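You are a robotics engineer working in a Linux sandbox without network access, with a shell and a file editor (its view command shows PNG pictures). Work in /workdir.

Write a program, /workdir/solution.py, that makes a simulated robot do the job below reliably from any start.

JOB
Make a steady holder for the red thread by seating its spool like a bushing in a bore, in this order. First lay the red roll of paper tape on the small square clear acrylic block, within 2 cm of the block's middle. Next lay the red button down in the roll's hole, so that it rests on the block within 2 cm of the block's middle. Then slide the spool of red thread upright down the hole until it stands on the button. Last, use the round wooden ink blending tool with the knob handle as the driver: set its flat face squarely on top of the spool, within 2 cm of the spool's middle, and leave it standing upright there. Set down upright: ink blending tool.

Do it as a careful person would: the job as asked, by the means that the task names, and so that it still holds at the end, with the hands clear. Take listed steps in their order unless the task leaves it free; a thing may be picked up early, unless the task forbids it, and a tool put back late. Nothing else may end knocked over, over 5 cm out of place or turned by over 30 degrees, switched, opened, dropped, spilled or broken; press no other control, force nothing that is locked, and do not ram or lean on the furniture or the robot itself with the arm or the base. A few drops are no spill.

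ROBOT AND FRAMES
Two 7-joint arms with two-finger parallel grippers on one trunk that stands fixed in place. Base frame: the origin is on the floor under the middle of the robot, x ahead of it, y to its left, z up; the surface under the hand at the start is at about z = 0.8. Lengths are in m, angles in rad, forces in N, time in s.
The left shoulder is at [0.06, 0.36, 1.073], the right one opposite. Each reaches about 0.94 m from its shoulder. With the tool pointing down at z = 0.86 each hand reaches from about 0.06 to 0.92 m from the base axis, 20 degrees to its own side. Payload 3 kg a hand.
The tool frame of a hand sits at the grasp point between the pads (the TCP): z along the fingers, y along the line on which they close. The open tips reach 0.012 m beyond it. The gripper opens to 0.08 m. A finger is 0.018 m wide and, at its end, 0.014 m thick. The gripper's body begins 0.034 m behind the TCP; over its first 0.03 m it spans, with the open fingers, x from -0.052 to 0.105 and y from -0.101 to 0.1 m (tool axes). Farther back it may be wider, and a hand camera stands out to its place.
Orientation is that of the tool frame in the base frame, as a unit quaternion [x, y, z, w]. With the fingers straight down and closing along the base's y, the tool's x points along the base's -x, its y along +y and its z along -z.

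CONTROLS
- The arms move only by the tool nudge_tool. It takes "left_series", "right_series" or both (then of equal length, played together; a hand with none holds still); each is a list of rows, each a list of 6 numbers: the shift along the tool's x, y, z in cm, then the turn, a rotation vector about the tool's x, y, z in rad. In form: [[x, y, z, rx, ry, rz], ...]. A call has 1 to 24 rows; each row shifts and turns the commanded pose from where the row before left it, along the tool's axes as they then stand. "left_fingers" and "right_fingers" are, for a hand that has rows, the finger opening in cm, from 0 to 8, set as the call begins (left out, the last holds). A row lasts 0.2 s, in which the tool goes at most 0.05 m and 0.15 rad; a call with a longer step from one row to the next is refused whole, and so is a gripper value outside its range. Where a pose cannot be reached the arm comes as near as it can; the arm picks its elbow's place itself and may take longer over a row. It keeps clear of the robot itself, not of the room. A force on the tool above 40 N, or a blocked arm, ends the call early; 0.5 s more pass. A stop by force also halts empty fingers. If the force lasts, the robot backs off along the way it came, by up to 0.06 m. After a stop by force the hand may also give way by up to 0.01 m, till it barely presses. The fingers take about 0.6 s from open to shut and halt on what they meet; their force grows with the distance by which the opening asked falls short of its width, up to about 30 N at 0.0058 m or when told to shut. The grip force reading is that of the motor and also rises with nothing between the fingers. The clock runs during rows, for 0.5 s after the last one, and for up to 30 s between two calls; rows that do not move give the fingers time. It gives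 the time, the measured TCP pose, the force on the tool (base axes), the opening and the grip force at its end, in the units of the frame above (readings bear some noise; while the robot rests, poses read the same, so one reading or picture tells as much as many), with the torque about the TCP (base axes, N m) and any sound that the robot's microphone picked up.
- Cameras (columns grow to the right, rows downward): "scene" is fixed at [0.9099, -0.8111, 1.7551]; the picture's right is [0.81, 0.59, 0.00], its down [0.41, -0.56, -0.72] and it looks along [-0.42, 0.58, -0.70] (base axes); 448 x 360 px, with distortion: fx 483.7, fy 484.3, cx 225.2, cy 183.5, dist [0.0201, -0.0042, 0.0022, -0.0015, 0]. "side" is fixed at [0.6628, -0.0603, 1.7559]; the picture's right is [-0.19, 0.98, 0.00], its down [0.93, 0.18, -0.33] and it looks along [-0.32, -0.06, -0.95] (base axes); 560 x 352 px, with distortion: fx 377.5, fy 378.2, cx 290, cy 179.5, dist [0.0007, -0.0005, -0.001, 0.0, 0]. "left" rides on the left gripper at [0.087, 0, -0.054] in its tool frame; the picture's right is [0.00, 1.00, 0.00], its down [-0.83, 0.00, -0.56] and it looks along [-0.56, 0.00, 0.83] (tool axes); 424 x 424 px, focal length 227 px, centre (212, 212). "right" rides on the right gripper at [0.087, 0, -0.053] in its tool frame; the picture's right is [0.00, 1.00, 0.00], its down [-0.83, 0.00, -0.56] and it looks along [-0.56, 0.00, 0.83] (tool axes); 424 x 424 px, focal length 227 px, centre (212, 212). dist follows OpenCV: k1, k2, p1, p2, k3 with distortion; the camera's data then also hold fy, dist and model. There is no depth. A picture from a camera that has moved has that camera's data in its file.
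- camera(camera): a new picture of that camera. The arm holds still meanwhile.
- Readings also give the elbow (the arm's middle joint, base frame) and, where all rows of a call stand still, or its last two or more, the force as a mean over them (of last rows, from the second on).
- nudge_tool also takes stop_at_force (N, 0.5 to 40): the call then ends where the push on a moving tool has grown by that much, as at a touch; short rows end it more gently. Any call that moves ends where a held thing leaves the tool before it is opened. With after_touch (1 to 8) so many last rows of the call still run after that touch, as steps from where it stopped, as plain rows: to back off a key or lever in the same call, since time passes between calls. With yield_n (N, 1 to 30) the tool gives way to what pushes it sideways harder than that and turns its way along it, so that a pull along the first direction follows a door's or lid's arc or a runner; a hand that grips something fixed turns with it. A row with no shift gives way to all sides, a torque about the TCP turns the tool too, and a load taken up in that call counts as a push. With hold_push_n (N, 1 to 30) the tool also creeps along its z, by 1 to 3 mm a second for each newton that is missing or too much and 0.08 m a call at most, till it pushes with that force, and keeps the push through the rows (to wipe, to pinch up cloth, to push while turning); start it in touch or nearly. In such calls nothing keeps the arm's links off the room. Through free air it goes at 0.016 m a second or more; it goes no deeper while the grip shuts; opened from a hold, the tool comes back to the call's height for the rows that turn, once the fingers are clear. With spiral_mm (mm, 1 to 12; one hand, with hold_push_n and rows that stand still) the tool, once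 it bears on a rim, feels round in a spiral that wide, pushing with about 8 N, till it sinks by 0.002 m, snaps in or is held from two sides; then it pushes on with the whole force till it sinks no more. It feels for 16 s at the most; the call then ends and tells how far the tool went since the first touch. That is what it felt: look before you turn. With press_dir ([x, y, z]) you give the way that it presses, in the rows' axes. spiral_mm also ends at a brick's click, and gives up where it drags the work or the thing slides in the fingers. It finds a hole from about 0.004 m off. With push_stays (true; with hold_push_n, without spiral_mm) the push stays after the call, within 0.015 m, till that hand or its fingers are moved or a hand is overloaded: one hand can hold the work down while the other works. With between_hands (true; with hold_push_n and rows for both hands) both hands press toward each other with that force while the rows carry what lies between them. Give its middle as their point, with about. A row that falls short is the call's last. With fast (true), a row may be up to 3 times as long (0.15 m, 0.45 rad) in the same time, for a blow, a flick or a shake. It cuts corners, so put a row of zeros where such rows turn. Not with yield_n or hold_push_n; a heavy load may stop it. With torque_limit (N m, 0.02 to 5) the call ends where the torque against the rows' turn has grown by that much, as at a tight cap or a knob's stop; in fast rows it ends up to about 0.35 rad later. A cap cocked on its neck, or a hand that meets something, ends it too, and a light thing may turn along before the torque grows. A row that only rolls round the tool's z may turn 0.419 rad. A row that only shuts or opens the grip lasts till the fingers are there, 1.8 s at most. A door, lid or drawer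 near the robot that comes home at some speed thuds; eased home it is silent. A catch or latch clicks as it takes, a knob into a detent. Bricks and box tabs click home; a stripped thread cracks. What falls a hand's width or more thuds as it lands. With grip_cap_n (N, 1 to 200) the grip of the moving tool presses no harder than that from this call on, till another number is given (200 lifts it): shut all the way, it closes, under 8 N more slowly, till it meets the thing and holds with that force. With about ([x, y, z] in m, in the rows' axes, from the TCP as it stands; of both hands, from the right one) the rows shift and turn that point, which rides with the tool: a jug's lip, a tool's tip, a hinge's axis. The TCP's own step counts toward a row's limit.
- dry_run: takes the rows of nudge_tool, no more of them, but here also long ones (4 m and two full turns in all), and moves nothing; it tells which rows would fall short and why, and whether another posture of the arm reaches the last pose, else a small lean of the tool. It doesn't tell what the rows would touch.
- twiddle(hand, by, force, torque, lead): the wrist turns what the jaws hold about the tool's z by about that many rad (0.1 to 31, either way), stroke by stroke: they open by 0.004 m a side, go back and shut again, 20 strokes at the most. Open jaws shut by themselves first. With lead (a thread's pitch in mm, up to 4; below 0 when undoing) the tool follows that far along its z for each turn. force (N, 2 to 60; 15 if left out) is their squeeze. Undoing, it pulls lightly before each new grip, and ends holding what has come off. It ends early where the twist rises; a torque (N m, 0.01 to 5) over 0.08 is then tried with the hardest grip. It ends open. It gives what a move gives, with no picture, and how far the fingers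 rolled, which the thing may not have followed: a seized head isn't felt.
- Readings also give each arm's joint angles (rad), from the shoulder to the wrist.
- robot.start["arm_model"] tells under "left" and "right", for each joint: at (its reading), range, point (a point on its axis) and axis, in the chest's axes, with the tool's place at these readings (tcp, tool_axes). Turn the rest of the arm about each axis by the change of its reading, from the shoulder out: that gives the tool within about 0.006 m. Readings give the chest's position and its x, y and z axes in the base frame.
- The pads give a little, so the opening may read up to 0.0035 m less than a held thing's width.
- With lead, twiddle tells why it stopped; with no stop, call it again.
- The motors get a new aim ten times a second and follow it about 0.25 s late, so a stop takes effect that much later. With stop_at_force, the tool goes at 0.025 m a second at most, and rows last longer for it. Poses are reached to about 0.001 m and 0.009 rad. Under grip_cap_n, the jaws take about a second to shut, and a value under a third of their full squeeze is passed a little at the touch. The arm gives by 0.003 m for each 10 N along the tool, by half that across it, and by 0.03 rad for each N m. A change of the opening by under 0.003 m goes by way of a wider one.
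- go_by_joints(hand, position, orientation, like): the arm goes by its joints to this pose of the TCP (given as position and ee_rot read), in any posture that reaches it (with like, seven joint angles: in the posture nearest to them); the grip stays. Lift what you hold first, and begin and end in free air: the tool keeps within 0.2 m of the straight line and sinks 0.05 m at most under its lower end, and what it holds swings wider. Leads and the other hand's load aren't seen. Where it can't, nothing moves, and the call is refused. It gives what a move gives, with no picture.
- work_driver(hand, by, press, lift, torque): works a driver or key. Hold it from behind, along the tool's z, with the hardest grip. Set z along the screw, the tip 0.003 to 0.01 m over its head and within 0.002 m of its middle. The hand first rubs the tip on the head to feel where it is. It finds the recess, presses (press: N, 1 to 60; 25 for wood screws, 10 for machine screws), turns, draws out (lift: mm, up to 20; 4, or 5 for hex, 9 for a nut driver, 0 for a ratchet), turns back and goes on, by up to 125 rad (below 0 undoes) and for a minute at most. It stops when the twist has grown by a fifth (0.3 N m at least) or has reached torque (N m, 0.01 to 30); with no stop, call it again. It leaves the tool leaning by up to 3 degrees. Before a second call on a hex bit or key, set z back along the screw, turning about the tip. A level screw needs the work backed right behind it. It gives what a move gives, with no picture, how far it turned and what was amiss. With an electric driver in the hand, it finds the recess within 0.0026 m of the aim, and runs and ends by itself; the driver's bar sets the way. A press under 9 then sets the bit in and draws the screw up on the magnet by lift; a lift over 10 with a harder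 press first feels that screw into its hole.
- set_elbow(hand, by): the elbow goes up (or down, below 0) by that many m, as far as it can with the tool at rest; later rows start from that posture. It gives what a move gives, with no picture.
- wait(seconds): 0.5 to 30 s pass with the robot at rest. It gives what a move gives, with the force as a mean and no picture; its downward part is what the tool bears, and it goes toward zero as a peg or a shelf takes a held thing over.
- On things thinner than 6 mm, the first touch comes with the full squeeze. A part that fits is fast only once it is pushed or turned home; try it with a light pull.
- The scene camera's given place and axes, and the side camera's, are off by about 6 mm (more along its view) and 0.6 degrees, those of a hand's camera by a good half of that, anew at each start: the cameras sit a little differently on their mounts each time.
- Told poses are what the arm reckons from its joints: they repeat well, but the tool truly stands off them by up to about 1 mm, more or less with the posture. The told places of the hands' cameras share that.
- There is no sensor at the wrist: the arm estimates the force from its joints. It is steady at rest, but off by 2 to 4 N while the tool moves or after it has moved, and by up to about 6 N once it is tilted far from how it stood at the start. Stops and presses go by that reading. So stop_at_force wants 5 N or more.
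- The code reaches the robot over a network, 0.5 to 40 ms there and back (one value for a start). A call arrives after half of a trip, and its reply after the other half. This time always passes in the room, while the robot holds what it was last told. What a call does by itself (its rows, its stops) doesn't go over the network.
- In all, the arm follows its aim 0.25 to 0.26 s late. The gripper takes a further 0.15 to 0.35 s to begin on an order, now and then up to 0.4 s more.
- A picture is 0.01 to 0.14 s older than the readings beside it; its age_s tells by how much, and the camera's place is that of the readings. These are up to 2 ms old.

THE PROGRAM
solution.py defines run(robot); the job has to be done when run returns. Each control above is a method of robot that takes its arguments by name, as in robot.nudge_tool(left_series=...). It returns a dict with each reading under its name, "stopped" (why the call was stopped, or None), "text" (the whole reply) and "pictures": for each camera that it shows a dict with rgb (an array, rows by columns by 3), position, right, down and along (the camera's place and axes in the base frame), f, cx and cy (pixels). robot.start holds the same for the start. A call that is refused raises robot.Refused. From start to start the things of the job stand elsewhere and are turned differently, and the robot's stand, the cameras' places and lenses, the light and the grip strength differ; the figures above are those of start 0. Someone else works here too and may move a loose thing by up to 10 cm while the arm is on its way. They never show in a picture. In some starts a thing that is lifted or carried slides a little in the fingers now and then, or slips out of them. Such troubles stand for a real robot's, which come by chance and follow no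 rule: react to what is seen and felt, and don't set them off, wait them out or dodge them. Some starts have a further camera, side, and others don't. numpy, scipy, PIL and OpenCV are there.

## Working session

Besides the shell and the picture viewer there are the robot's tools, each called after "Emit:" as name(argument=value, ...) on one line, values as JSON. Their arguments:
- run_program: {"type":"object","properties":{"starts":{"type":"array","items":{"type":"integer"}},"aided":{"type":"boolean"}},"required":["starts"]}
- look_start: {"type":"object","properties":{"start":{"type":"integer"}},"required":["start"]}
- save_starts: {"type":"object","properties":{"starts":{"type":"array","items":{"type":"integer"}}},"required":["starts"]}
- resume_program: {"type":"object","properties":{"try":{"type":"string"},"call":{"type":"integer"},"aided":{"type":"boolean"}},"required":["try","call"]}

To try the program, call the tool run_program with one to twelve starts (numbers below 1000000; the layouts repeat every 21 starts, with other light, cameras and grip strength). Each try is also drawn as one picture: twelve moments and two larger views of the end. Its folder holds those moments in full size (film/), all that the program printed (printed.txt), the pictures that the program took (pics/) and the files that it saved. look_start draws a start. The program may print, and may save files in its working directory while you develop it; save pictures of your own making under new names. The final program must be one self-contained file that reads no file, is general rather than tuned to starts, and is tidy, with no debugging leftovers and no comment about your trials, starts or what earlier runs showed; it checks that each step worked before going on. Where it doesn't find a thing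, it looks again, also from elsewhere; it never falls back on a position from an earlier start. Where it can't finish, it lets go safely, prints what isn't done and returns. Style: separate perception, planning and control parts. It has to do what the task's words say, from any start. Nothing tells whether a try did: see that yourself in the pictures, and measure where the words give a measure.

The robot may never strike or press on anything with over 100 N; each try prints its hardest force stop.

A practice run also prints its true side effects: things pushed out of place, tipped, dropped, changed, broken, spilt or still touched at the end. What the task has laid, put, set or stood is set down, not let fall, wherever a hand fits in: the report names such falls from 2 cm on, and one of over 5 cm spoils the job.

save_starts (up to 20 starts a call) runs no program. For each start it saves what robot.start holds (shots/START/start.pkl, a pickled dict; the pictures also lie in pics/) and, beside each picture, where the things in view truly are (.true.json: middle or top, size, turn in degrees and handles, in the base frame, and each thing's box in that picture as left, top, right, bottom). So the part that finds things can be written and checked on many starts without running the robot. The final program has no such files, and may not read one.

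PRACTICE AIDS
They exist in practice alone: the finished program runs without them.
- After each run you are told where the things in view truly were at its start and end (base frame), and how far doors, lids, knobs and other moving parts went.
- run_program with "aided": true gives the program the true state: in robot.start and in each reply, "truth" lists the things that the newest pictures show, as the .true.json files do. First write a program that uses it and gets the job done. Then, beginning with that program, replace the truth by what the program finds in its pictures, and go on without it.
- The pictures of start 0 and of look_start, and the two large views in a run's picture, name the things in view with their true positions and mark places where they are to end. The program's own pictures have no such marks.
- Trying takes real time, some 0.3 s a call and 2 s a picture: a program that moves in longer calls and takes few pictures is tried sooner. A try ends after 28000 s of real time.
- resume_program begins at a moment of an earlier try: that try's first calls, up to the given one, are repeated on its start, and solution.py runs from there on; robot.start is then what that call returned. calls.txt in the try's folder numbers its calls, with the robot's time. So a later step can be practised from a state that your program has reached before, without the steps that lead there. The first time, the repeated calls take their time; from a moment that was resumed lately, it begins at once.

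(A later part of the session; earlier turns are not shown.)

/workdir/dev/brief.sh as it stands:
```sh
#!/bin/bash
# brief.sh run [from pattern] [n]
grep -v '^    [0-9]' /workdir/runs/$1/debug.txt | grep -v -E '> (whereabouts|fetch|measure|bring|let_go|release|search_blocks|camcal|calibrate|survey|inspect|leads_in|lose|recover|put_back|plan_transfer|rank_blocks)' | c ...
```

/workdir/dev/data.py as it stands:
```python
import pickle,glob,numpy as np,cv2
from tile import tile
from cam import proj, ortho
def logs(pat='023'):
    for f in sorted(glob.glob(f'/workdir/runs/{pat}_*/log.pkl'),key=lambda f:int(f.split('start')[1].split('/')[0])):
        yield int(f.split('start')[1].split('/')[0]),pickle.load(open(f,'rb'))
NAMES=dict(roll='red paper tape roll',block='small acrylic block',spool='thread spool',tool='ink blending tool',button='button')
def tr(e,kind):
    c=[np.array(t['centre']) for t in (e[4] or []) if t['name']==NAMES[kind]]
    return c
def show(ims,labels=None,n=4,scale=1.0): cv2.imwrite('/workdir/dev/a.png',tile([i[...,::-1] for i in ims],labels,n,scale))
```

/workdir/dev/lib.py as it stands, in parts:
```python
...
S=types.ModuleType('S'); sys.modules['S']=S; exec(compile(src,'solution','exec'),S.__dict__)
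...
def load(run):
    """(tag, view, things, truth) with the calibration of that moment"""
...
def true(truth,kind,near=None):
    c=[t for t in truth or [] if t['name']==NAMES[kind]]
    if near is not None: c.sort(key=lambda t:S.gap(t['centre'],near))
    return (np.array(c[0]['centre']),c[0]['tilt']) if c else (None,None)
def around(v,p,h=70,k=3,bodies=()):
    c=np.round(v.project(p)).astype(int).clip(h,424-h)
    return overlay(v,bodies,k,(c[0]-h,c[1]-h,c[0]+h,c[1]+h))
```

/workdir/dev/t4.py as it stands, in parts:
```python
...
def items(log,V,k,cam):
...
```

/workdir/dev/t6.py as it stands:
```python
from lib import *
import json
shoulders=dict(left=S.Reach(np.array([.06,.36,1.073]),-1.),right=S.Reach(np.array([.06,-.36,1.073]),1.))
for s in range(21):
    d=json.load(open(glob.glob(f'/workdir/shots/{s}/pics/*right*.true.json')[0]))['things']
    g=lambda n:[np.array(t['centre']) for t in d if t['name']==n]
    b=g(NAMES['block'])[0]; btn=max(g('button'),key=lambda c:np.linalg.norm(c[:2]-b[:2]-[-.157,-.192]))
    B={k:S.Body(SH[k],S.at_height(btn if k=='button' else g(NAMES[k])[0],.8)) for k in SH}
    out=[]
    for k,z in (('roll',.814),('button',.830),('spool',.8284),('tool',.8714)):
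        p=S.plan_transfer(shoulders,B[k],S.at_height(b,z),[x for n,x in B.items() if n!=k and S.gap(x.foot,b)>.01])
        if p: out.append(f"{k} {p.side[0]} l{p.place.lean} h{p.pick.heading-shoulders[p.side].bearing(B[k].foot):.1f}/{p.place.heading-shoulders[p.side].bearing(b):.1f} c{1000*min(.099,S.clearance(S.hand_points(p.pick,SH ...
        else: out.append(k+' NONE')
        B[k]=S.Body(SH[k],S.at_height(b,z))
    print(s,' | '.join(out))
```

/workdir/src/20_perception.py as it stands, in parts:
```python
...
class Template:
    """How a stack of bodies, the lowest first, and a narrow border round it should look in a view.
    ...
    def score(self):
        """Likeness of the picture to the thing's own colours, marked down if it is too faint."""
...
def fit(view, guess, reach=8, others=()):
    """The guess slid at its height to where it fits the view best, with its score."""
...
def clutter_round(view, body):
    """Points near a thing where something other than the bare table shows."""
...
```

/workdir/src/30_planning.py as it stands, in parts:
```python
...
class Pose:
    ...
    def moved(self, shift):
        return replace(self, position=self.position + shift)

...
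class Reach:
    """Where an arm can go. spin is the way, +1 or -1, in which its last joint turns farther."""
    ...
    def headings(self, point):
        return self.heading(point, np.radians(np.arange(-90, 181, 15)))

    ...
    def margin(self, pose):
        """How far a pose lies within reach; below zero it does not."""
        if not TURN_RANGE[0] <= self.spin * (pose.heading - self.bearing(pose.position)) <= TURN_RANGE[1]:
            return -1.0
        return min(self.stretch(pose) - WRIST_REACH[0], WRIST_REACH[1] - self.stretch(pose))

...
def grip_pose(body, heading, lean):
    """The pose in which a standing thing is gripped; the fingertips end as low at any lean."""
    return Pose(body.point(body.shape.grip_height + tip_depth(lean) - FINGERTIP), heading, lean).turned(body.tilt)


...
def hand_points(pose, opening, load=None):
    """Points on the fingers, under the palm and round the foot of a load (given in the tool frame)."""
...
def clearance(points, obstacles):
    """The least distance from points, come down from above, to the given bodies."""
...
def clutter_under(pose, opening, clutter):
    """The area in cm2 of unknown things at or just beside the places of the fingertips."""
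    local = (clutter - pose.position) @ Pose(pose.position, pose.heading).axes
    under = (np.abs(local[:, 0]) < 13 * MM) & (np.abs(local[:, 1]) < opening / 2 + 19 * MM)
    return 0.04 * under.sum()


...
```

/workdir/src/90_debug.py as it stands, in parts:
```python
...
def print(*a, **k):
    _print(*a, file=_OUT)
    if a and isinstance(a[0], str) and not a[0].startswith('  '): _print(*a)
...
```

```bash
cd /workdir; dev/brief.sh 043_start110 'check_roll' 90
```

```text
  > check_roll None 
  > make_room None 
  > triangulate red button[493.4, -132.9, 800.3]s0.98 
  > grasp False 
  > triangulate red button[493.6, -133.1, 800.5]s0.98 
  > reach_down False 
  > grasp False 
  > triangulate red button[493.6, -133.0, 800.0]s0.98 
  > reach_down False 
  > grasp False 
  > triangulate red button[493.6, -132.9, 800.0]s0.98 
  > reach_down False 
  > grasp False 
  > triangulate red button[493.6, -133.1, 800.2]s0.97 
  > reach_down True 
  > grasp False 
      TRUE btn [ 0.49  -0.138  0.802] 0
  > triangulate red button[490.9, -137.7, 800.0]s0.97 
  > reach_down True 
  > grasp False 
  > triangulate red button[490.5, -138.3, 800.4]s0.98 
  > reach_down False 
  > grasp False 
  > triangulate red button[490.3, -138.5, 800.3]s0.98 
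  > reach_down False 
  > grasp False 
  > triangulate red button[490.3, -138.5, 800.7]s0.97 
  > reach_down False 
  > grasp False 
  > triangulate red button[490.3, -138.4, 800.0]s0.98 
  > reach_down False 
  > grasp False 
  > triangulate red button[490.2, -138.5, 800.2]s0.97 
  > reach_down True 
  > grasp False 
      TRUE btn [ 0.493 -0.136  0.802] 0
  > triangulate red button[493.2, -135.6, 800.4]s0.97 
  > grasp False 
  !! fetch the red button could not be picked up
  !! fetch_for the red button could not be picked up
  !! lay_button the red button could not be picked up
  !! go_on the red button could not be picked up
Trouble: the red button could not be picked up
  > take_stock None 
  > make_room None 
  > triangulate red button[493.2, -135.6, 800.4]s0.98 
  > grasp False 
  > triangulate red button[493.3, -135.9, 800.3]s0.98 
  > reach_down False 
  > grasp False 
  > triangulate red button[493.2, -135.6, 800.3]s0.97 
  > reach_down False 
  > grasp False 
  > triangulate red button[493.2, -135.6, 800.3]s0.97 
  > reach_down True 
  > grasp False 
  > triangulate red button[493.9, -134.7, 800.3]s0.98 
  > reach_down False 
  > grasp False 
  > triangulate red button[493.8, -134.7, 800.5]s0.98 
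  > reach_down False 
  > grasp False 
  > triangulate red button[493.8, -134.7, 800.3]s0.98 
  > reach_down True 
  > grasp False 
      TRUE btn [ 0.495 -0.132  0.802] 0
  > triangulate red button[495.6, -131.5, 800.4]s0.97 
  > grasp False 
  > triangulate red button[495.8, -131.6, 800.2]s0.98 
  > reach_down False 
  > grasp False 
  > triangulate red button[495.6, -131.5, 800.3]s0.97 
  > reach_down False 
  > grasp False 
  > triangulate red button[495.7, -131.8, 800.4]s0.97 
  > reach_down False 
  > grasp False 
  > triangulate red button[495.8, -131.6, 800.3]s0.98 
  > reach_down False 
  > grasp False 
  !! fetch the red button could not be picked up
  !! fetch_for the red button could not be picked up
  !! lay_button the red button could not be picked up
  !! go_on the red button could not be picked up
Trouble: the red button could not be picked up
  > take_stock None 
  > make_room None 
  > triangulate red button[495.7, -131.8, 800.6]s0.97 
  > grasp False 
  > triangulate red button[495.8, -131.8, 800.4]s0.98 
```

```bash
cd /workdir; grep -n -A28 'check_spool' runs/043_start112/debug.txt | sed -n 1,110p | cut -c1-190
```

```text
241:  > check_spool None 
242-  > make_room None 
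243-  > whereabouts blending tool[534.5, 83.6, 800.0]s0.76 
244-  > plan_transfer left pose[534.5, 83.6, 856.6]h-0.53l0.42 pose[861.7, 41.6, 928.9]h-3.52l0.42 
245-    128 fetch/measure l rows 10 t 259.5 p [0.5353, 0.0825, 0.9495] F [1.9, 0.2, -0.9] w 0.0795 
246-    129 pic 42
247-    130 fetch/measure l rows 16 t 263.2 p [0.5351, 0.0828, 0.9494] F [0.7, 0.2, 0.2] w 0.0795 
248-    131 pic 43
249-  > triangulate blending tool[536.1, 87.5, 799.7]s0.80 
250-  > measure [blending tool[536.1, 87.5, 799.7]s0.80, [view, view]] 
251-  > plan_transfer left pose[536.1, 87.5, 856.6]h-0.52l0.42 pose[861.7, 41.6, 928.9]h-3.52l0.42 
252-    132 fetch/grasp l rows 16 t 267.4 p [0.5363, 0.0865, 0.8976] F [-1.3, 0.7, 0.6] w 0.035 
253-    133 fetch/grasp l rows 4 t 268.7 p [0.5363, 0.0863, 0.8897] F [-1.8, 0.6, 1.2] w 0.035 
254-    134 grasp/settle l rows 4 t 270.1 p [0.5361, 0.0874, 0.89] F [-1.2, 1.1, -0.5] w 0.035 
255-    135 pic 44
256-    136 reach_down/lower l rows 8 t 272.3 p [0.5356, 0.0876, 0.8598] F [-2.2, 2.1, -2.0] w 0.035 
257-    137 reach_down/lower l rows 4 t 273.6 p [0.5358, 0.0875, 0.8574] F [-0.9, 3.3, 0.5] w 0.035 
258-  > reach_down True 
259-    138 grasp/set_opening l rows 1 t 274.8 p [0.5358, 0.0875, 0.8574] F [-1.3, 2.3, 0.7] w 0.0193 
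260-  > grasp True 
261-  > fetch [left, pose[861.7, 41.6, 928.9]h-3.52l0.42] 
262-    139 stand_tool/fetch_for l rows 24 t 280.2 p [0.7836, 0.0613, 0.8875] F [-1.3, 1.2, -3.1] w 0.0193 
263-    140 stand_tool/fetch_for l rows 6 t 281.9 p [0.8066, 0.0623, 0.8866] F [-1.8, 2.6, -3.1] w 0.0193 
264-    141 pic 45
265-      TRUE tool [0.806 0.062 0.862] 1
266-  HAND blending tool true-believed (tool mm) [ 0.1  0.4 -0.3] tilt 1
267-    142 stand_tool/fetch_for l rows 10 t 284.5 p [0.8062, 0.0622, 0.9218] F [-1.8, 2.2, -3.2] w 0.0193 
268-    143 pic 46
269-      TRUE tool [0.806 0.062 0.897] 1
--
303:  > check_spool None 
304-  > make_room None 
305-  > whereabouts blending tool[536.8, 87.1, 800.0]s1.00 
306-  > plan_transfer left pose[536.8, 87.1, 856.6]h-0.52l0.42 pose[861.6, 41.5, 928.6]h-3.52l0.42 
307-    159 fetch/measure l rows 10 t 316.9 p [0.5376, 0.0872, 0.9493] F [-0.9, 1.4, -1.4] w 0.0798 
308-    160 pic 50
309-    161 fetch/measure l rows 16 t 320.7 p [0.5375, 0.0869, 0.9497] F [-0.6, 2.6, -2.9] w 0.0798 
310-    162 pic 51
311-  > triangulate blending tool[536.6, 86.4, 799.7]s0.80 
312-  > measure [blending tool[536.6, 86.4, 799.7]s0.80, [view, view]] 
313-  > plan_transfer left pose[536.6, 86.4, 856.6]h-0.52l0.42 pose[861.6, 41.5, 928.6]h-3.52l0.42 
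314-    163 fetch/grasp l rows 16 t 324.8 p [0.5371, 0.0865, 0.8974] F [-0.5, 2.0, -1.3] w 0.035 
315-    164 fetch/grasp l rows 4 t 326.2 p [0.537, 0.086, 0.8906] F [-0.6, 3.0, -0.5] w 0.035 
316-    165 pic 52
317-    166 reach_down/lower l rows 8 t 328.4 p [0.537, 0.0865, 0.8607] F [-1.8, 1.2, 2.0] w 0.035 
318-    167 reach_down/lower l rows 5 t 329.9 p [0.537, 0.0864, 0.8561] F [-0.7, 1.2, -1.2] w 0.035 
319-  > reach_down True 
320-    168 grasp/set_opening l rows 1 t 331.1 p [0.537, 0.0864, 0.8562] F [-1.3, 1.0, -2.0] w 0.0193 
321-  > grasp True 
322-  > fetch [left, pose[861.6, 41.5, 928.6]h-3.52l0.42] 
323-    169 stand_tool/fetch_for l rows 24 t 336.5 p [0.7822, 0.062, 0.8867] F [-2.2, 0.3, -1.2] w 0.0193 
324-    170 stand_tool/fetch_for l rows 6 t 338.2 p [0.8056, 0.0632, 0.8862] F [-1.0, 1.5, -1.6] w 0.0193 
325-    171 pic 53
326-      TRUE tool [0.806 0.063 0.863] 1
327-  HAND blending tool true-believed (tool mm) [ 0.2 -0.  -0.5] tilt 1
328-    172 stand_tool/fetch_for l rows 10 t 340.9 p [0.8052, 0.0634, 0.9216] F [-0.3, 1.9, -2.7] w 0.0193 
329-    173 pic 54
330-      TRUE tool [0.805 0.063 0.898] 1
331-  HAND blending tool true-believed (tool mm) [-0.4  0.4 -0.3] tilt 1
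--
360:  > check_spool None 
361-  > make_room None 
362-  > whereabouts blending tool[536.7, 86.3, 800.0]s1.00 
363-  > plan_transfer left pose[536.7, 86.3, 856.6]h-0.52l0.42 pose[862.1, 41.7, 928.3]h-3.52l0.42 
364-    185 fetch/measure l rows 10 t 368.4 p [0.5371, 0.0861, 0.9499] F [-1.3, 1.7, -0.2] w 0.0795 
365-    186 pic 58
366-    187 fetch/measure l rows 16 t 372.2 p [0.5375, 0.0857, 0.9498] F [-1.5, 0.1, -0.8] w 0.0795 
367-    188 pic 59
368-  > triangulate blending tool[536.5, 85.6, 799.8]s0.80 
369-  > measure [blending tool[536.5, 85.6, 799.8]s0.80, [view, view]] 
370-  > plan_transfer left pose[536.5, 85.6, 856.6]h-0.52l0.42 pose[862.1, 41.7, 928.3]h-3.52l0.42 
371-    189 fetch/grasp l rows 16 t 376.4 p [0.5359, 0.0848, 0.8974] F [-0.5, 1.7, -1.1] w 0.0353 
372-    190 fetch/grasp l rows 4 t 377.7 p [0.536, 0.0849, 0.8904] F [-2.4, -0.6, -0.5] w 0.0353 
373-    191 grasp/settle l rows 4 t 379.1 p [0.5361, 0.0857, 0.8903] F [-0.8, 1.4, -1.6] w 0.0353 
374-    192 pic 60
375-    193 reach_down/lower l rows 8 t 381.3 p [0.5359, 0.0862, 0.8607] F [-0.8, -0.5, -0.7] w 0.0353 
376-    194 reach_down/settle l rows 4 t 382.6 p [0.5364, 0.0851, 0.8607] F [-1.2, 1.4, -0.8] w 0.0353 
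377-    195 reach_down/lower l rows 5 t 384.2 p [0.5365, 0.0854, 0.8563] F [-0.7, 1.1, 0.5] w 0.0353 
378-  > reach_down True 
379-    196 grasp/set_opening l rows 1 t 385.5 p [0.5364, 0.0854, 0.8562] F [-1.4, 2.1, -0.3] w 0.0193 
380-  > grasp True 
381-  > fetch [left, pose[862.1, 41.7, 928.3]h-3.52l0.42] 
382-    197 stand_tool/fetch_for l rows 24 t 390.9 p [0.7823, 0.063, 0.8852] F [-1.1, 2.2, -0.4] w 0.0193 
383-    198 stand_tool/fetch_for l rows 6 t 392.7 p [0.8053, 0.0649, 0.8848] F [-0.4, 0.4, -2.8] w 0.0193 
384-    199 pic 61
385-      TRUE tool [0.805 0.065 0.861] 1
386-  HAND blending tool true-believed (tool mm) [-0.2  0.   0. ] tilt 1
387-    200 stand_tool/fetch_for l rows 10 t 395.3 p [0.8057, 0.0641, 0.92] F [-2.3, 2.5, -2.8] w 0.0193 
388-    201 pic 62
--
423:  > check_spool None 
424-  > make_room None 
425-  > whereabouts blending tool[536.3, 84.6, 800.0]s1.00 
426-  > plan_transfer left pose[536.3, 84.6, 856.6]h-0.52l0.42 pose[861.7, 41.6, 928.9]h-3.52l0.42 
427-    217 fetch/measure l rows 10 t 427.7 p [0.5359, 0.0842, 0.9504] F [1.1, 1.2, -2.6] w 0.0798 
428-    218 pic 66
429-    219 fetch/measure l rows 16 t 431.5 p [0.5354, 0.084, 0.9507] F [-0.8, 1.9, -0.4] w 0.0798 
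430-    220 pic 67
431-  > triangulate blending tool[535.9, 83.4, 800.1]s0.79 
432-  > measure [blending tool[535.9, 83.4, 800.1]s0.79, [view, view]] 
433-  > plan_transfer left pose[535.9, 83.4, 856.6]h-0.53l0.42 pose[861.7, 41.6, 928.9]h-3.52l0.42 
434-    221 fetch/grasp l rows 16 t 435.6 p [0.5355, 0.083, 0.8983] F [-2.2, 2.5, 0.7] w 0.035 
435-    222 fetch/grasp l rows 4 t 437.0 p [0.5355, 0.0831, 0.8908] F [-1.1, 2.2, -2.1] w 0.035 
436-    223 pic 68
437-    224 reach_down/lower l rows 8 t 439.2 p [0.5357, 0.0829, 0.8606] F [-0.5, 0.6, 0.3] w 0.035 
438-    225 reach_down/lower l rows 5 t 440.7 p [0.5356, 0.0826, 0.8576] F [-0.9, 1.5, 0.7] w 0.035 
439-  > reach_down True 
440-    226 grasp/set_opening l rows 1 t 441.9 p [0.5356, 0.0826, 0.8576] F [-0.8, 1.6, 0.9] w 0.0193 
441-  > grasp True 
442-  > fetch [left, pose[861.7, 41.6, 928.9]h-3.52l0.42] 
```

```bash
cd /workdir; awk '/check_roll/{f=1} f' runs/043_start110/debug.txt | head -90 | cut -c1-200; cd dev; cat > t50.py <<'E'
from lib import *
L=load('043_start112')
ims=[]
for i in (45,46,47):
    tag,v,th,tr=L[i]
    sp=th['thread spool']; oth=[b for n,b in th.items() if n!='thread spool']
    f=S.fit(v,sp,10,oth); T=S.Template(v,[f],oth)
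    print(i,tag,f.score,(f.foot-sp.foot)*1000,T.cover[T.seen].sum()/T.cover.sum(), S.Template(v,[sp],oth).score())
    ims.append(around(v,sp.middle,90,3,[f]))
L=load('043_start110')
k=[i for i,e in enumerate(L) if 'grasp' in e[0]]
print([(i,L[i][0]) for i in k[:6]])
row=[]
for i in (k[2]-2,k[2]-1,k[2]):
    tag,v,th,tr=L[i]
    b=th['red button']
    row.append(around(v,b.middle,90,3,[b]))
cv2.imwrite('a.png',np.vstack([np.hstack(ims),np.hstack(row)])[...,::-1])
E
python3 t50.py
```

```text
  > check_roll None 
  > make_room None 
  > whereabouts red button[493.9, -133.4, 800.0]s0.87 
  > plan_transfer right pose[493.9, -133.4, 813.8]h2.31l0.00 pose[614.2, -59.8, 842.9]h2.07l0.00 
    107 fetch/measure r rows 17 t 223.4 p [0.4966, -0.1329, 0.8899] F [1.0, 2.8, 0.5] w 0.0795 
    108 pic 37
    109 fetch/measure r rows 16 t 227.2 p [0.4962, -0.1331, 0.8905] F [0.3, 3.1, 1.6] w 0.0795 
    110 pic 38
  > triangulate red button[493.4, -132.9, 800.3]s0.98 
  > measure [red button[493.4, -132.9, 800.3]s0.98, [view, view]] 
  > plan_transfer right pose[493.4, -132.9, 813.8]h2.58l0.00 pose[614.2, -59.8, 842.9]h2.07l0.00 
    111 fetch/grasp r rows 18 t 231.8 p [0.496, -0.1326, 0.8906] F [-0.8, 1.4, 1.2] w 0.0368 
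    112 fetch/grasp r rows 5 t 233.3 p [0.4964, -0.1329, 0.8255] F [1.0, 1.1, 1.1] w 0.0368 
    113 grasp/settle r rows 4 t 234.7 p [0.4943, -0.1324, 0.8254] F [0.5, 1.9, 0.6] w 0.0368 
    114 grasp/settle r rows 4 t 236.0 p [0.494, -0.133, 0.8255] F [0.0, 2.9, 0.1] w 0.0368 
    115 grasp/settle r rows 4 t 237.3 p [0.4932, -0.133, 0.8257] F [0.1, 2.4, 0.1] w 0.0368 
    116 pic 39
  > grasp False 
  > whereabouts red button[493.4, -132.9, 800.3]s0.98 
  > plan_transfer right pose[493.4, -132.9, 814.1]h2.32l0.00 pose[614.2, -59.8, 842.9]h2.07l0.00 
    117 fetch/measure r rows 5 t 239.3 p [0.493, -0.1327, 0.8905] F [-0.2, 2.0, 2.5] w 0.0368 
    118 fetch/measure r rows 6 t 241.1 p [0.4968, -0.1326, 0.8908] F [-1.6, 1.8, 1.3] w 0.0795 
    119 pic 40
    120 fetch/measure r rows 16 t 244.8 p [0.4963, -0.133, 0.8905] F [-1.4, 1.8, 0.7] w 0.0795 
    121 pic 41
  > triangulate red button[493.6, -133.1, 800.5]s0.98 
  > measure [red button[493.6, -133.1, 800.5]s0.98, [view, view]] 
  > plan_transfer right pose[493.6, -133.1, 813.8]h2.58l0.00 pose[614.2, -59.8, 842.9]h2.07l0.00 
    122 fetch/grasp r rows 18 t 249.3 p [0.4967, -0.1328, 0.8908] F [0.8, 0.9, 1.0] w 0.0365 
    123 fetch/grasp r rows 5 t 250.8 p [0.4962, -0.1324, 0.8256] F [0.9, 1.0, 1.1] w 0.0365 
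    124 grasp/settle r rows 4 t 252.2 p [0.4945, -0.1332, 0.8254] F [0.7, 0.7, 0.5] w 0.0365 
    125 grasp/settle r rows 4 t 253.5 p [0.4935, -0.1331, 0.8256] F [0.5, 2.1, 1.0] w 0.0365 
    126 pic 42
    127 reach_down/lower r rows 2 t 254.5 p [0.4936, -0.1328, 0.8178] F [0.8, 2.1, 1.5] w 0.0365 
    128 reach_down/lower r rows 19 t 256.9 p [0.4937, -0.1328, 0.8158] F [-0.1, 0.6, 1.2] w 0.0365 stopped in row 9 (right hand): the force on the tool changed by as much as was asked; the commanded p
    129 reach_down/lower r rows 15 t 258.7 p [0.4937, -0.1328, 0.8156] F [-0.8, 1.2, 2.0] w 0.0365 stopped in row 6 (right hand): the force on the tool changed by as much as was asked; the commanded p
    130 grasp/reach_down r rows 4 t 260.0 p [0.4938, -0.1327, 0.816] F [-0.1, 1.5, 2.2] w 0.0365 
  > reach_down False 
    131 let_go/set_opening r rows 1 t 260.8 p [0.4938, -0.1327, 0.816] F [0.1, 1.6, 2.4] w 0.0365 
    132 grasp/let_go r rows 5 t 262.3 p [0.4938, -0.1333, 0.89] F [-1.2, 1.3, 1.4] w 0.0365 
  > let_go None 
  > grasp False 
  > whereabouts red button[493.6, -133.1, 800.5]s0.98 
  > plan_transfer right pose[493.6, -133.1, 814.3]h2.31l0.00 pose[614.2, -59.8, 842.9]h2.07l0.00 
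    133 fetch/measure r rows 6 t 264.4 p [0.4963, -0.1327, 0.8902] F [-0.4, 0.5, 0.9] w 0.08 
    134 pic 43
    135 fetch/measure r rows 16 t 268.2 p [0.4963, -0.1329, 0.8902] F [-0.7, 0.6, 0.8] w 0.08 
    136 pic 44
  > triangulate red button[493.6, -133.0, 800.0]s0.98 
  > measure [red button[493.6, -133.0, 800.0]s0.98, [view, view]] 
  > plan_transfer right pose[493.6, -133.0, 813.8]h2.58l0.00 pose[614.2, -59.8, 842.9]h2.07l0.00 
    137 fetch/grasp r rows 18 t 272.6 p [0.4964, -0.1327, 0.89] F [0.4, 2.1, 2.1] w 0.0365 
    138 fetch/grasp r rows 5 t 274.2 p [0.4964, -0.1326, 0.8251] F [-1.3, 0.5, -0.1] w 0.0365 
    139 grasp/settle r rows 4 t 275.5 p [0.4947, -0.1334, 0.8251] F [-2.0, 2.1, -0.6] w 0.0365 
    140 grasp/settle r rows 4 t 276.9 p [0.4937, -0.1331, 0.8251] F [-2.0, 2.3, 0.2] w 0.0365 
    141 pic 45
    142 reach_down/lower r rows 2 t 277.9 p [0.4936, -0.1332, 0.818] F [-1.4, 2.2, 1.9] w 0.0365 
    143 reach_down/lower r rows 19 t 280.5 p [0.4938, -0.1322, 0.8158] F [-1.7, 0.6, 1.1] w 0.0362 stopped in row 10 (right hand): the force on the tool changed by as much as was asked; the commanded 
    144 reach_down/lower r rows 15 t 282.2 p [0.4939, -0.1323, 0.8159] F [-0.6, 0.1, 1.8] w 0.0362 stopped in row 6 (right hand): the force on the tool changed by as much as was asked; the commanded p
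    145 grasp/reach_down r rows 4 t 283.5 p [0.4938, -0.1323, 0.816] F [0.3, 0.8, 0.9] w 0.0365 
  > reach_down False 
    146 let_go/set_opening r rows 1 t 284.2 p [0.4939, -0.1323, 0.816] F [0.2, 0.8, 0.8] w 0.0365 
    147 grasp/let_go r rows 5 t 285.8 p [0.4934, -0.133, 0.89] F [-0.1, 1.3, 0.0] w 0.0365 
  > let_go None 
  > grasp False 
  > whereabouts red button[493.6, -133.0, 800.0]s0.98 
  > plan_transfer right pose[493.6, -133.0, 813.8]h2.31l0.00 pose[614.2, -59.8, 842.9]h2.07l0.00 
    148 fetch/measure r rows 6 t 287.8 p [0.4963, -0.1329, 0.8903] F [-0.9, 1.4, 0.8] w 0.0792 
    149 pic 46
    150 fetch/measure r rows 16 t 291.6 p [0.4964, -0.1331, 0.8904] F [-0.5, 1.7, 1.5] w 0.0792 
    151 pic 47
  > triangulate red button[493.6, -132.9, 800.0]s0.98 
  > measure [red button[493.6, -132.9, 800.0]s0.98, [view, view]] 
  > plan_transfer right pose[493.6, -132.9, 813.8]h2.58l0.00 pose[614.2, -59.8, 842.9]h2.07l0.00 
    152 fetch/grasp r rows 18 t 296.1 p [0.4964, -0.1326, 0.89] F [0.0, 2.3, 1.6] w 0.0362 
    153 fetch/grasp r rows 5 t 297.6 p [0.4967, -0.1326, 0.8255] F [-0.6, 3.8, 1.2] w 0.0362 
    154 grasp/settle r rows 4 t 298.9 p [0.4944, -0.1327, 0.8254] F [0.4, 3.3, 0.6] w 0.0362 
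    155 grasp/settle r rows 4 t 300.3 p [0.4939, -0.1328, 0.8253] F [0.4, 3.0, 1.2] w 0.0362 
    156 pic 48
    157 reach_down/lower r rows 2 t 301.3 p [0.4937, -0.133, 0.8174] F [1.3, 2.3, 2.9] w 0.0362 
    158 reach_down/lower r rows 18 t 303.9 p [0.4938, -0.1327, 0.8158] F [-0.4, 1.5, 2.9] w 0.036 stopped in row 10 (right hand): the force on the tool changed by as much as was asked; the commanded p
    159 reach_down/lower r rows 15 t 305.6 p [0.4938, -0.1326, 0.8157] F [-1.2, 1.0, 2.8] w 0.036 stopped in row 6 (right hand): the force on the tool changed by as much as was asked; the commanded po
    160 grasp/reach_down r rows 4 t 306.9 p [0.494, -0.1326, 0.816] F [-0.4, 1.6, 2.0] w 0.0362 
  > reach_down False 
    161 let_go/set_opening r rows 1 t 307.6 p [0.494, -0.1326, 0.816] F [-0.5, 1.5, 2.1] w 0.0362 
    162 grasp/let_go r rows 5 t 309.2 p [0.4928, -0.1329, 0.8899] F [-0.8, 1.2, 1.3] w 0.0362 
  > let_go None 
  > grasp False 
  > whereabouts red button[493.6, -132.9, 800.0]s0.98 
  > plan_transfer right pose[493.6, -132.9, 813.8]h2.31l0.00 pose[614.2, -59.8, 842.9]h2.07l0.00 
45 141 stand_tool/fetch_for 0.6644282341003418 [-0.06 -0.2   0.  ] 0.7473299 0.6633958220481873
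46 143 stand_tool/fetch_for 0.4603496491909027 [-0.6  -1.41  0.  ] 0.6683087 0.4517730474472046
47 145 stand_tool/fetch_for 0.0 [-0.74 -0.13  0.  ] 0.5921131 0.0
[(17, '42 fetch/grasp'), (32, '86 fetch/grasp'), (39, '116 fetch/grasp'), (42, '126 fetch/grasp'), (45, '141 fetch/grasp'), (48, '156 fetch/grasp')]
```

View /workdir/dev/a.png

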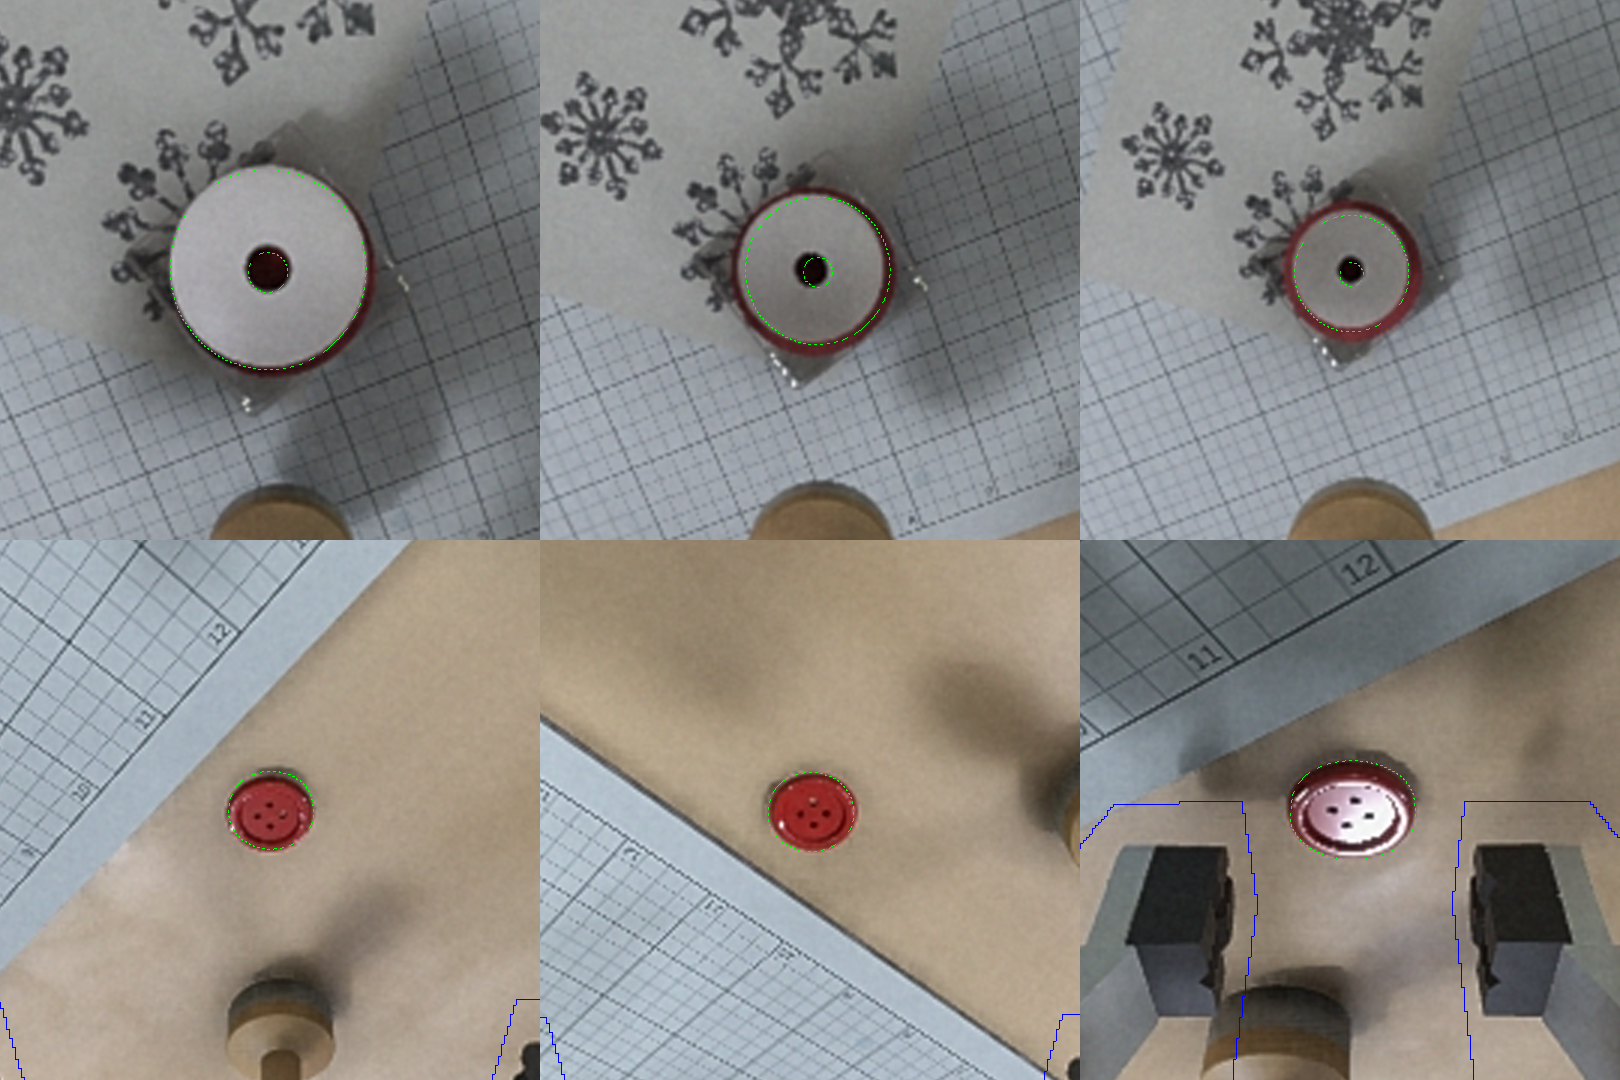

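```bash
cd /workdir/dev; cat > t51.py <<'E'
from lib import *
import json
for f in glob.glob('/workdir/shots/5/pics/*right*.true.json'):
    for t in json.load(open(f))['things']:
        if 'grid' in t['name']: print(t)
L=load('043_start110')
tag,v,th,tr=L[37]
b=th['red button']; oth=[x for n,x in th.items() if n!='red button']
cl=S.clutter_round(v,b)
R=S.Reach(np.array([.06,-.36,1.073]),1.)
for h in R.headings(b.foot):
    p=S.grip_pose(b,h,0.)
    op=.0365
    print(f"h {h:.2f} room {1000*S.clearance(S.hand_points(p,op),oth):.0f} clutter {S.clutter_under(p,op,cl):.2f} margin {1000*R.margin(p):.0f}")
L=load('043_start112')
for i in (45,46,47):
    tag,v,th,tr=L[i]
    sp=th['thread spool']; oth=[b for n,b in th.items() if n!='thread spool']
    print(S.Template(v,[th['tape roll'],sp],oth).score(), S.Template(v,[th['tape roll'].moved(np.array([.01,0,0])),sp.moved(np.array([.01,0,0]))],oth).score())
E
python3 t51.py; python3 t6.py; grep -E 'plan_transfer' ../runs/043_start111/debug.txt | cut -c1-140
```

```text
h -1.09 room -3 clutter 3.52 margin 170
h -0.83 room -5 clutter 2.36 margin 170
h -0.57 room -3 clutter 1.12 margin 170
h -0.30 room -5 clutter 0.12 margin 170
h -0.04 room -7 clutter 0.00 margin 170
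h 0.22 room -4 clutter 0.00 margin 170
h 0.48 room -4 clutter 0.76 margin 170
h 0.74 room -3 clutter 1.96 margin 170
h 1.00 room -5 clutter 3.20 margin 170
h 1.27 room -4 clutter 4.00 margin 170
h 1.53 room -4 clutter 4.16 margin 170
h 1.79 room -0 clutter 4.12 margin 170
h 2.05 room 8 clutter 3.52 margin 170
h 2.31 room 12 clutter 2.36 margin 170
h 2.58 room 10 clutter 1.12 margin 170
h 2.84 room 4 clutter 0.12 margin 170
h 3.10 room -6 clutter 0.00 margin 170
h 3.36 room -5 clutter 0.00 margin 170
h 3.62 room -8 clutter 0.76 margin 170
0.8579548001289368 -0.0
0.9100139141082764 0.000817946856841445
0.9480167627334595 0.000345748383551836
0 roll l l0.0 h0.0/-1.6 c99 | button r l0.0 h0.0/1.6 c99 | spool l l0.0 h-2.1/-1.6 c15 | tool l l0.0 h0.0/-1.6 c99
1 roll r l0.0 h2.4/1.6 c9 | button r l0.0 h0.0/1.6 c99 | spool r l0.0 h-0.5/1.6 c19 | tool r l0.0 h0.0/1.6 c99
2 roll r l0.0 h0.0/1.6 c51 | button r l0.0 h0.0/1.6 c99 | spool r l0.0 h1.3/1.6 c18 | tool r l0.0 h0.0/1.6 c99
3 roll r l0.0 h0.0/1.6 c49 | button l l0.0 h0.0/-1.6 c90 | spool l l0.0 h0.0/-1.6 c99 | tool l l0.0 h0.0/-1.6 c99
4 roll r l0.0 h-0.8/1.6 c16 | button r l0.0 h0.0/1.6 c99 | spool l l0.0 h0.0/-1.6 c86 | tool r l0.0 h0.0/1.6 c99
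5 roll r l0.0 h-0.3/1.6 c15 | button r l0.0 h1.8/1.6 c12 | spool l l0.0 h0.0/-1.6 c99 | tool l l0.0 h0.0/-1.6 c48
6 roll l l0.0 h0.0/-1.6 c97 | button l l0.0 h0.0/-1.6 c99 | spool r l0.0 h3.1/1.6 c21 | tool l l0.0 h0.0/-1.6 c99
7 roll l l0.42000000000000015 h0.0/-3.1 c21 | button l l0.42000000000000015 h0.0/-3.1 c99 | spool l l0.42000000000000015 h0.0/-3.1 c39 | tool l l0.42000000000000015 h0.0/-3.1 c99
8 roll l l0.25 h-1.6/-1.6 c17 | button r l0.0 h0.0/1.6 c99 | spool l l0.0 h0.0/-1.6 c34 | tool l l0.0 h0.0/-1.6 c99
9 roll l l0.0 h0.0/-1.6 c78 | button r l0.0 h0.0/1.6 c99 | spool r l0.0 h1.6/1.6 c22 | tool l l0.0 h0.0/-1.6 c99
10 roll l l0.0 h0.0/-1.6 c39 | button l l0.0 h0.0/-1.6 c29 | spool l l0.0 h0.0/-1.6 c27 | tool l l0.0 h0.0/-1.6 c99
11 roll l l0.0 h0.0/-1.6 c52 | button l l0.0 h0.0/-1.6 c99 | spool l l0.0 h-1.0/-1.6 c16 | tool l l0.0 h0.0/-1.6 c99
12 roll l l0.0 h0.0/-1.6 c49 | button l l0.0 h0.0/-1.6 c77 | spool l l0.0 h0.0/-1.6 c71 | tool l l0.0 h0.0/-1.6 c99
13 roll r l0.0 h0.0/1.6 c49 | button l l0.0 h0.0/-1.6 c99 | spool l l0.0 h0.0/-1.6 c82 | tool r l0.0 h0.0/1.6 c99
14 roll l l0.0 h0.0/-1.6 c99 | button r l0.0 h0.0/1.6 c99 | spool r l0.0 h1.6/1.6 c23 | tool l l0.0 h0.0/-1.6 c99
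15 roll l l0.0 h-1.3/-1.6 c9 | button l l0.0 h0.0/-1.6 c99 | spool l l0.0 h-1.8/-1.6 c31 | tool l l0.0 h0.0/-1.6 c99
16 roll l l0.0 h0.0/-1.6 c64 | button l l0.0 h0.0/-1.6 c17 | spool l l0.0 h0.0/-1.6 c99 | tool l l0.0 h0.0/-1.6 c99
17 roll l l0.0 h0.0/-1.6 c78 | button l l0.0 h0.0/-1.6 c87 | spool r l0.0 h0.0/1.6 c41 | tool l l0.0 h0.0/-1.6 c99
18 roll r l0.0 h-0.0/1.6 c23 | button r l0.0 h0.0/1.6 c79 | spool l l0.0 h0.0/-1.6 c99 | tool l l0.0 h0.0/-1.6 c99
19 roll l l0.0 h0.0/-1.6 c34 | button r l0.0 h0.0/1.6 c99 | spool l l0.0 h0.0/-1.6 c84 | tool l l0.0 h0.0/-1.6 c99
20 roll l l0.0 h0.0/-1.6 c16 | button l l0.0 h0.0/-1.6 c99 | spool l l0.0 h0.0/-1.6 c99 | tool l l0.0 h0.0/-1.6 c99
  > plan_transfer left pose[317.3, -57.0, 818.0]h-1.02l0.00 pose[614.8, -59.6, 830.0]h-2.22l0.00 
  > plan_transfer left pose[317.3, -57.0, 818.0]h-1.02l0.00 pose[614.8, -59.6, 830.0]h-2.22l0.00 
  > plan_transfer left pose[317.6, -61.1, 818.0]h-1.02l0.00 pose[614.8, -59.6, 830.0]h-2.22l0.00 
  > plan_transfer left pose[469.1, -102.5, 818.0]h-0.85l0.00 pose[614.3, -59.8, 830.0]h-2.22l0.00 
  > plan_transfer left pose[469.0, -102.7, 818.0]h-0.85l0.00 pose[614.3, -59.8, 830.0]h-2.22l0.00 
  > plan_transfer left pose[272.2, -268.5, 813.8]h-1.25l0.00 pose[614.3, -60.0, 842.5]h-2.22l0.00 
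  > plan_transfer left pose[274.3, -264.2, 813.8]h-1.24l0.00 pose[614.3, -60.0, 842.5]h-2.22l0.00 
  > plan_transfer right pose[362.2, 291.9, 841.0]h4.28l0.00 pose[613.9, -60.4, 869.7]h2.07l0.00 
  > plan_transfer right pose[362.2, 291.9, 841.0]h4.28l0.00 pose[613.9, -60.4, 869.7]h2.07l0.00 
  > plan_transfer right pose[361.8, 291.2, 841.0]h4.28l0.00 pose[613.9, -60.4, 869.7]h2.07l0.00 
  > plan_transfer right pose[389.4, 189.1, 854.0]h1.03l0.00 pose[614.2, -60.6, 925.3]h2.07l0.00 
  > plan_transfer right pose[388.6, 188.8, 854.0]h1.03l0.00 pose[614.2, -60.6, 925.3]h2.07l0.00 
```

```bash
cd /workdir; sed -n 40,100p runs/042_start111/calls.txt | tr '\n' ';'; echo; ls runs/042_start111/pics | head -80 | tr '\n' ' '; grep -n -E 'check_roll' -A22 runs/043_start111/debug.txt | cut -c1-170 | head -40
```

```text
40 88.3 s camera;41 90.2 s nudge_tool;42 91.5 s nudge_tool;43 91.5 s camera;44 95.3 s nudge_tool;45 95.3 s camera;46 100.8 s nudge_tool;47 102.1 s nudge_tool;48 102.1 s camera;49 106.2 s nudge_tool;50 106.2 s camera;51 110.8 s nudge_tool;52 110.8 s camera;53 116.1 s nudge_tool;54 117.9 s nudge_tool;55 117.9 s camera;56 123.5 s nudge_tool;57 123.6 s camera;58 127.3 s nudge_tool;59 127.4 s camera;60 131.6 s nudge_tool;61 133.1 s nudge_tool;62 134.4 s nudge_tool;63 135.8 s nudge_tool;64 137.1 s nudge_tool;65 137.2 s camera;66 138.8 s nudge_tool;67 140.3 s nudge_tool;68 142.0 s nudge_tool;69 146.8 s nudge_tool;70 146.8 s camera;71 149.4 s nudge_tool;72 150.8 s nudge_tool;73 152.1 s nudge_tool;74 153.5 s nudge_tool;75 154.8 s nudge_tool;76 157.8 s nudge_tool;77 159.1 s nudge_tool;78 160.2 s nudge_tool;79 161.8 s nudge_tool;80 163.2 s nudge_tool;81 163.2 s camera;82 167.0 s nudge_tool;83 167.0 s camera;84 171.7 s nudge_tool;85 173.3 s nudge_tool;86 174.1 s nudge_tool;87 174.1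 s camera;88 175.9 s nudge_tool;89 176.7 s nudge_tool;90 177.4 s nudge_tool;91 177.5 s camera;92 179.1 s nudge_tool;93 179.8 s nudge_tool;94 180.6 s nudge_tool;95 182.1 s nudge_tool;96 182.8 s nudge_tool;97 183.6 s nudge_tool;98 183.6 s camera;99 184.4 s nudge_tool;100 185.1 s nudge_tool;
000_left.json 000_left.png 000_right.json 000_right.png 000_scene.json 000_scene.png 000_side.json 000_side.png 003_left.json 003_left.png 004_right.json 004_right.png 008_left.json 008_left.png 009_right.json 009_right.png 013_left.json 013_left.png 014_right.json 014_right.png 018_left.json 018_left.png 021_left.json 021_left.png 025_left.json 025_left.png 029_left.json 029_left.png 032_left.json 032_left.png 034_left.json 034_left.png 037_left.json 037_left.png 039_left.json 039_left.png 042_left.json 042_left.png 044_left.json 044_left.png 047_left.json 047_left.png 051_left.json 051_left.png 054_left.json 054_left.png 057_left.json 057_left.png 061_left.json 061_left.png 064_left.json 064_left.png 066_left.json 066_left.png 070_left.json 070_left.png 073_left.json 073_left.png 075_left.json 075_left.png 082_left.json 082_left.png 089_left.json 089_left.png 102_left.json 102_left.png 104_left.json 104_left.png 109_left.json 109_left.png 113_left.json 113_left.png 121_left.json 121_left.png 125_left.json 125_left.png 129_left.json 129_left.png 137_left.json 137_left.png 161:  > check_roll None 
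162-  > make_room None 
163-  > whereabouts red button[272.2, -268.5, 800.0]s0.74 
164-  > plan_transfer left pose[272.2, -268.5, 813.8]h-1.25l0.00 pose[614.3, -60.0, 842.5]h-2.22l0.00 
165-    86 fetch/measure l rows 12 t 182.0 p [0.2718, -0.2687, 0.8901] F [-0.1, 0.8, -0.4] w 0.08 
166-    87 pic 30
167-    88 fetch/measure l rows 16 t 185.8 p [0.2717, -0.2688, 0.8901] F [1.4, 1.3, 1.0] w 0.08 
168-    89 pic 31
169-  > triangulate red button[274.3, -264.2, 799.9]s0.96 
170-  > measure [red button[274.3, -264.2, 799.9]s0.96, [view, view]] 
171-  > plan_transfer left pose[274.3, -264.2, 813.8]h-1.24l0.00 pose[614.3, -60.0, 842.5]h-2.22l0.00 
172-    90 fetch/grasp l rows 16 t 189.9 p [0.2743, -0.2644, 0.8913] F [-1.1, 0.3, -0.5] w 0.036 
173-    91 fetch/grasp l rows 5 t 191.5 p [0.2742, -0.2643, 0.8256] F [1.1, -0.9, 0.9] w 0.036 
174-    92 pic 32
175-    93 reach_down/lower l rows 2 t 192.5 p [0.2742, -0.2645, 0.8183] F [0.3, -1.0, 2.1] w 0.036 
176-    94 reach_down/lower l rows 20 t 195.3 p [0.2741, -0.2647, 0.8124] F [0.9, 1.1, 1.7] w 0.036 stopped in row 11 (left hand): the force on the tool changed by as muc
177-    95 grasp/reach_down l rows 4 t 196.7 p [0.2741, -0.2648, 0.8124] F [1.4, 1.7, 1.1] w 0.036 
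178-  > reach_down True 
179-    96 grasp/set_opening l rows 1 t 197.8 p [0.2744, -0.2648, 0.8136] F [1.3, 1.4, 2.2] w 0.0204 
180-  > grasp True 
181-  > fetch [left, pose[614.3, -60.0, 842.5]h-2.22l0.00] 
182-    97 lay_button/fetch_for l rows 24 t 203.2 p [0.5452, -0.1364, 0.8434] F [-0.6, 0.6, 1.0] w 0.0204 
183-    98 lay_button/fetch_for l rows 7 t 205.1 p [0.578, -0.1088, 0.8439] F [0.9, -0.3, -1.4] w 0.0204 
```

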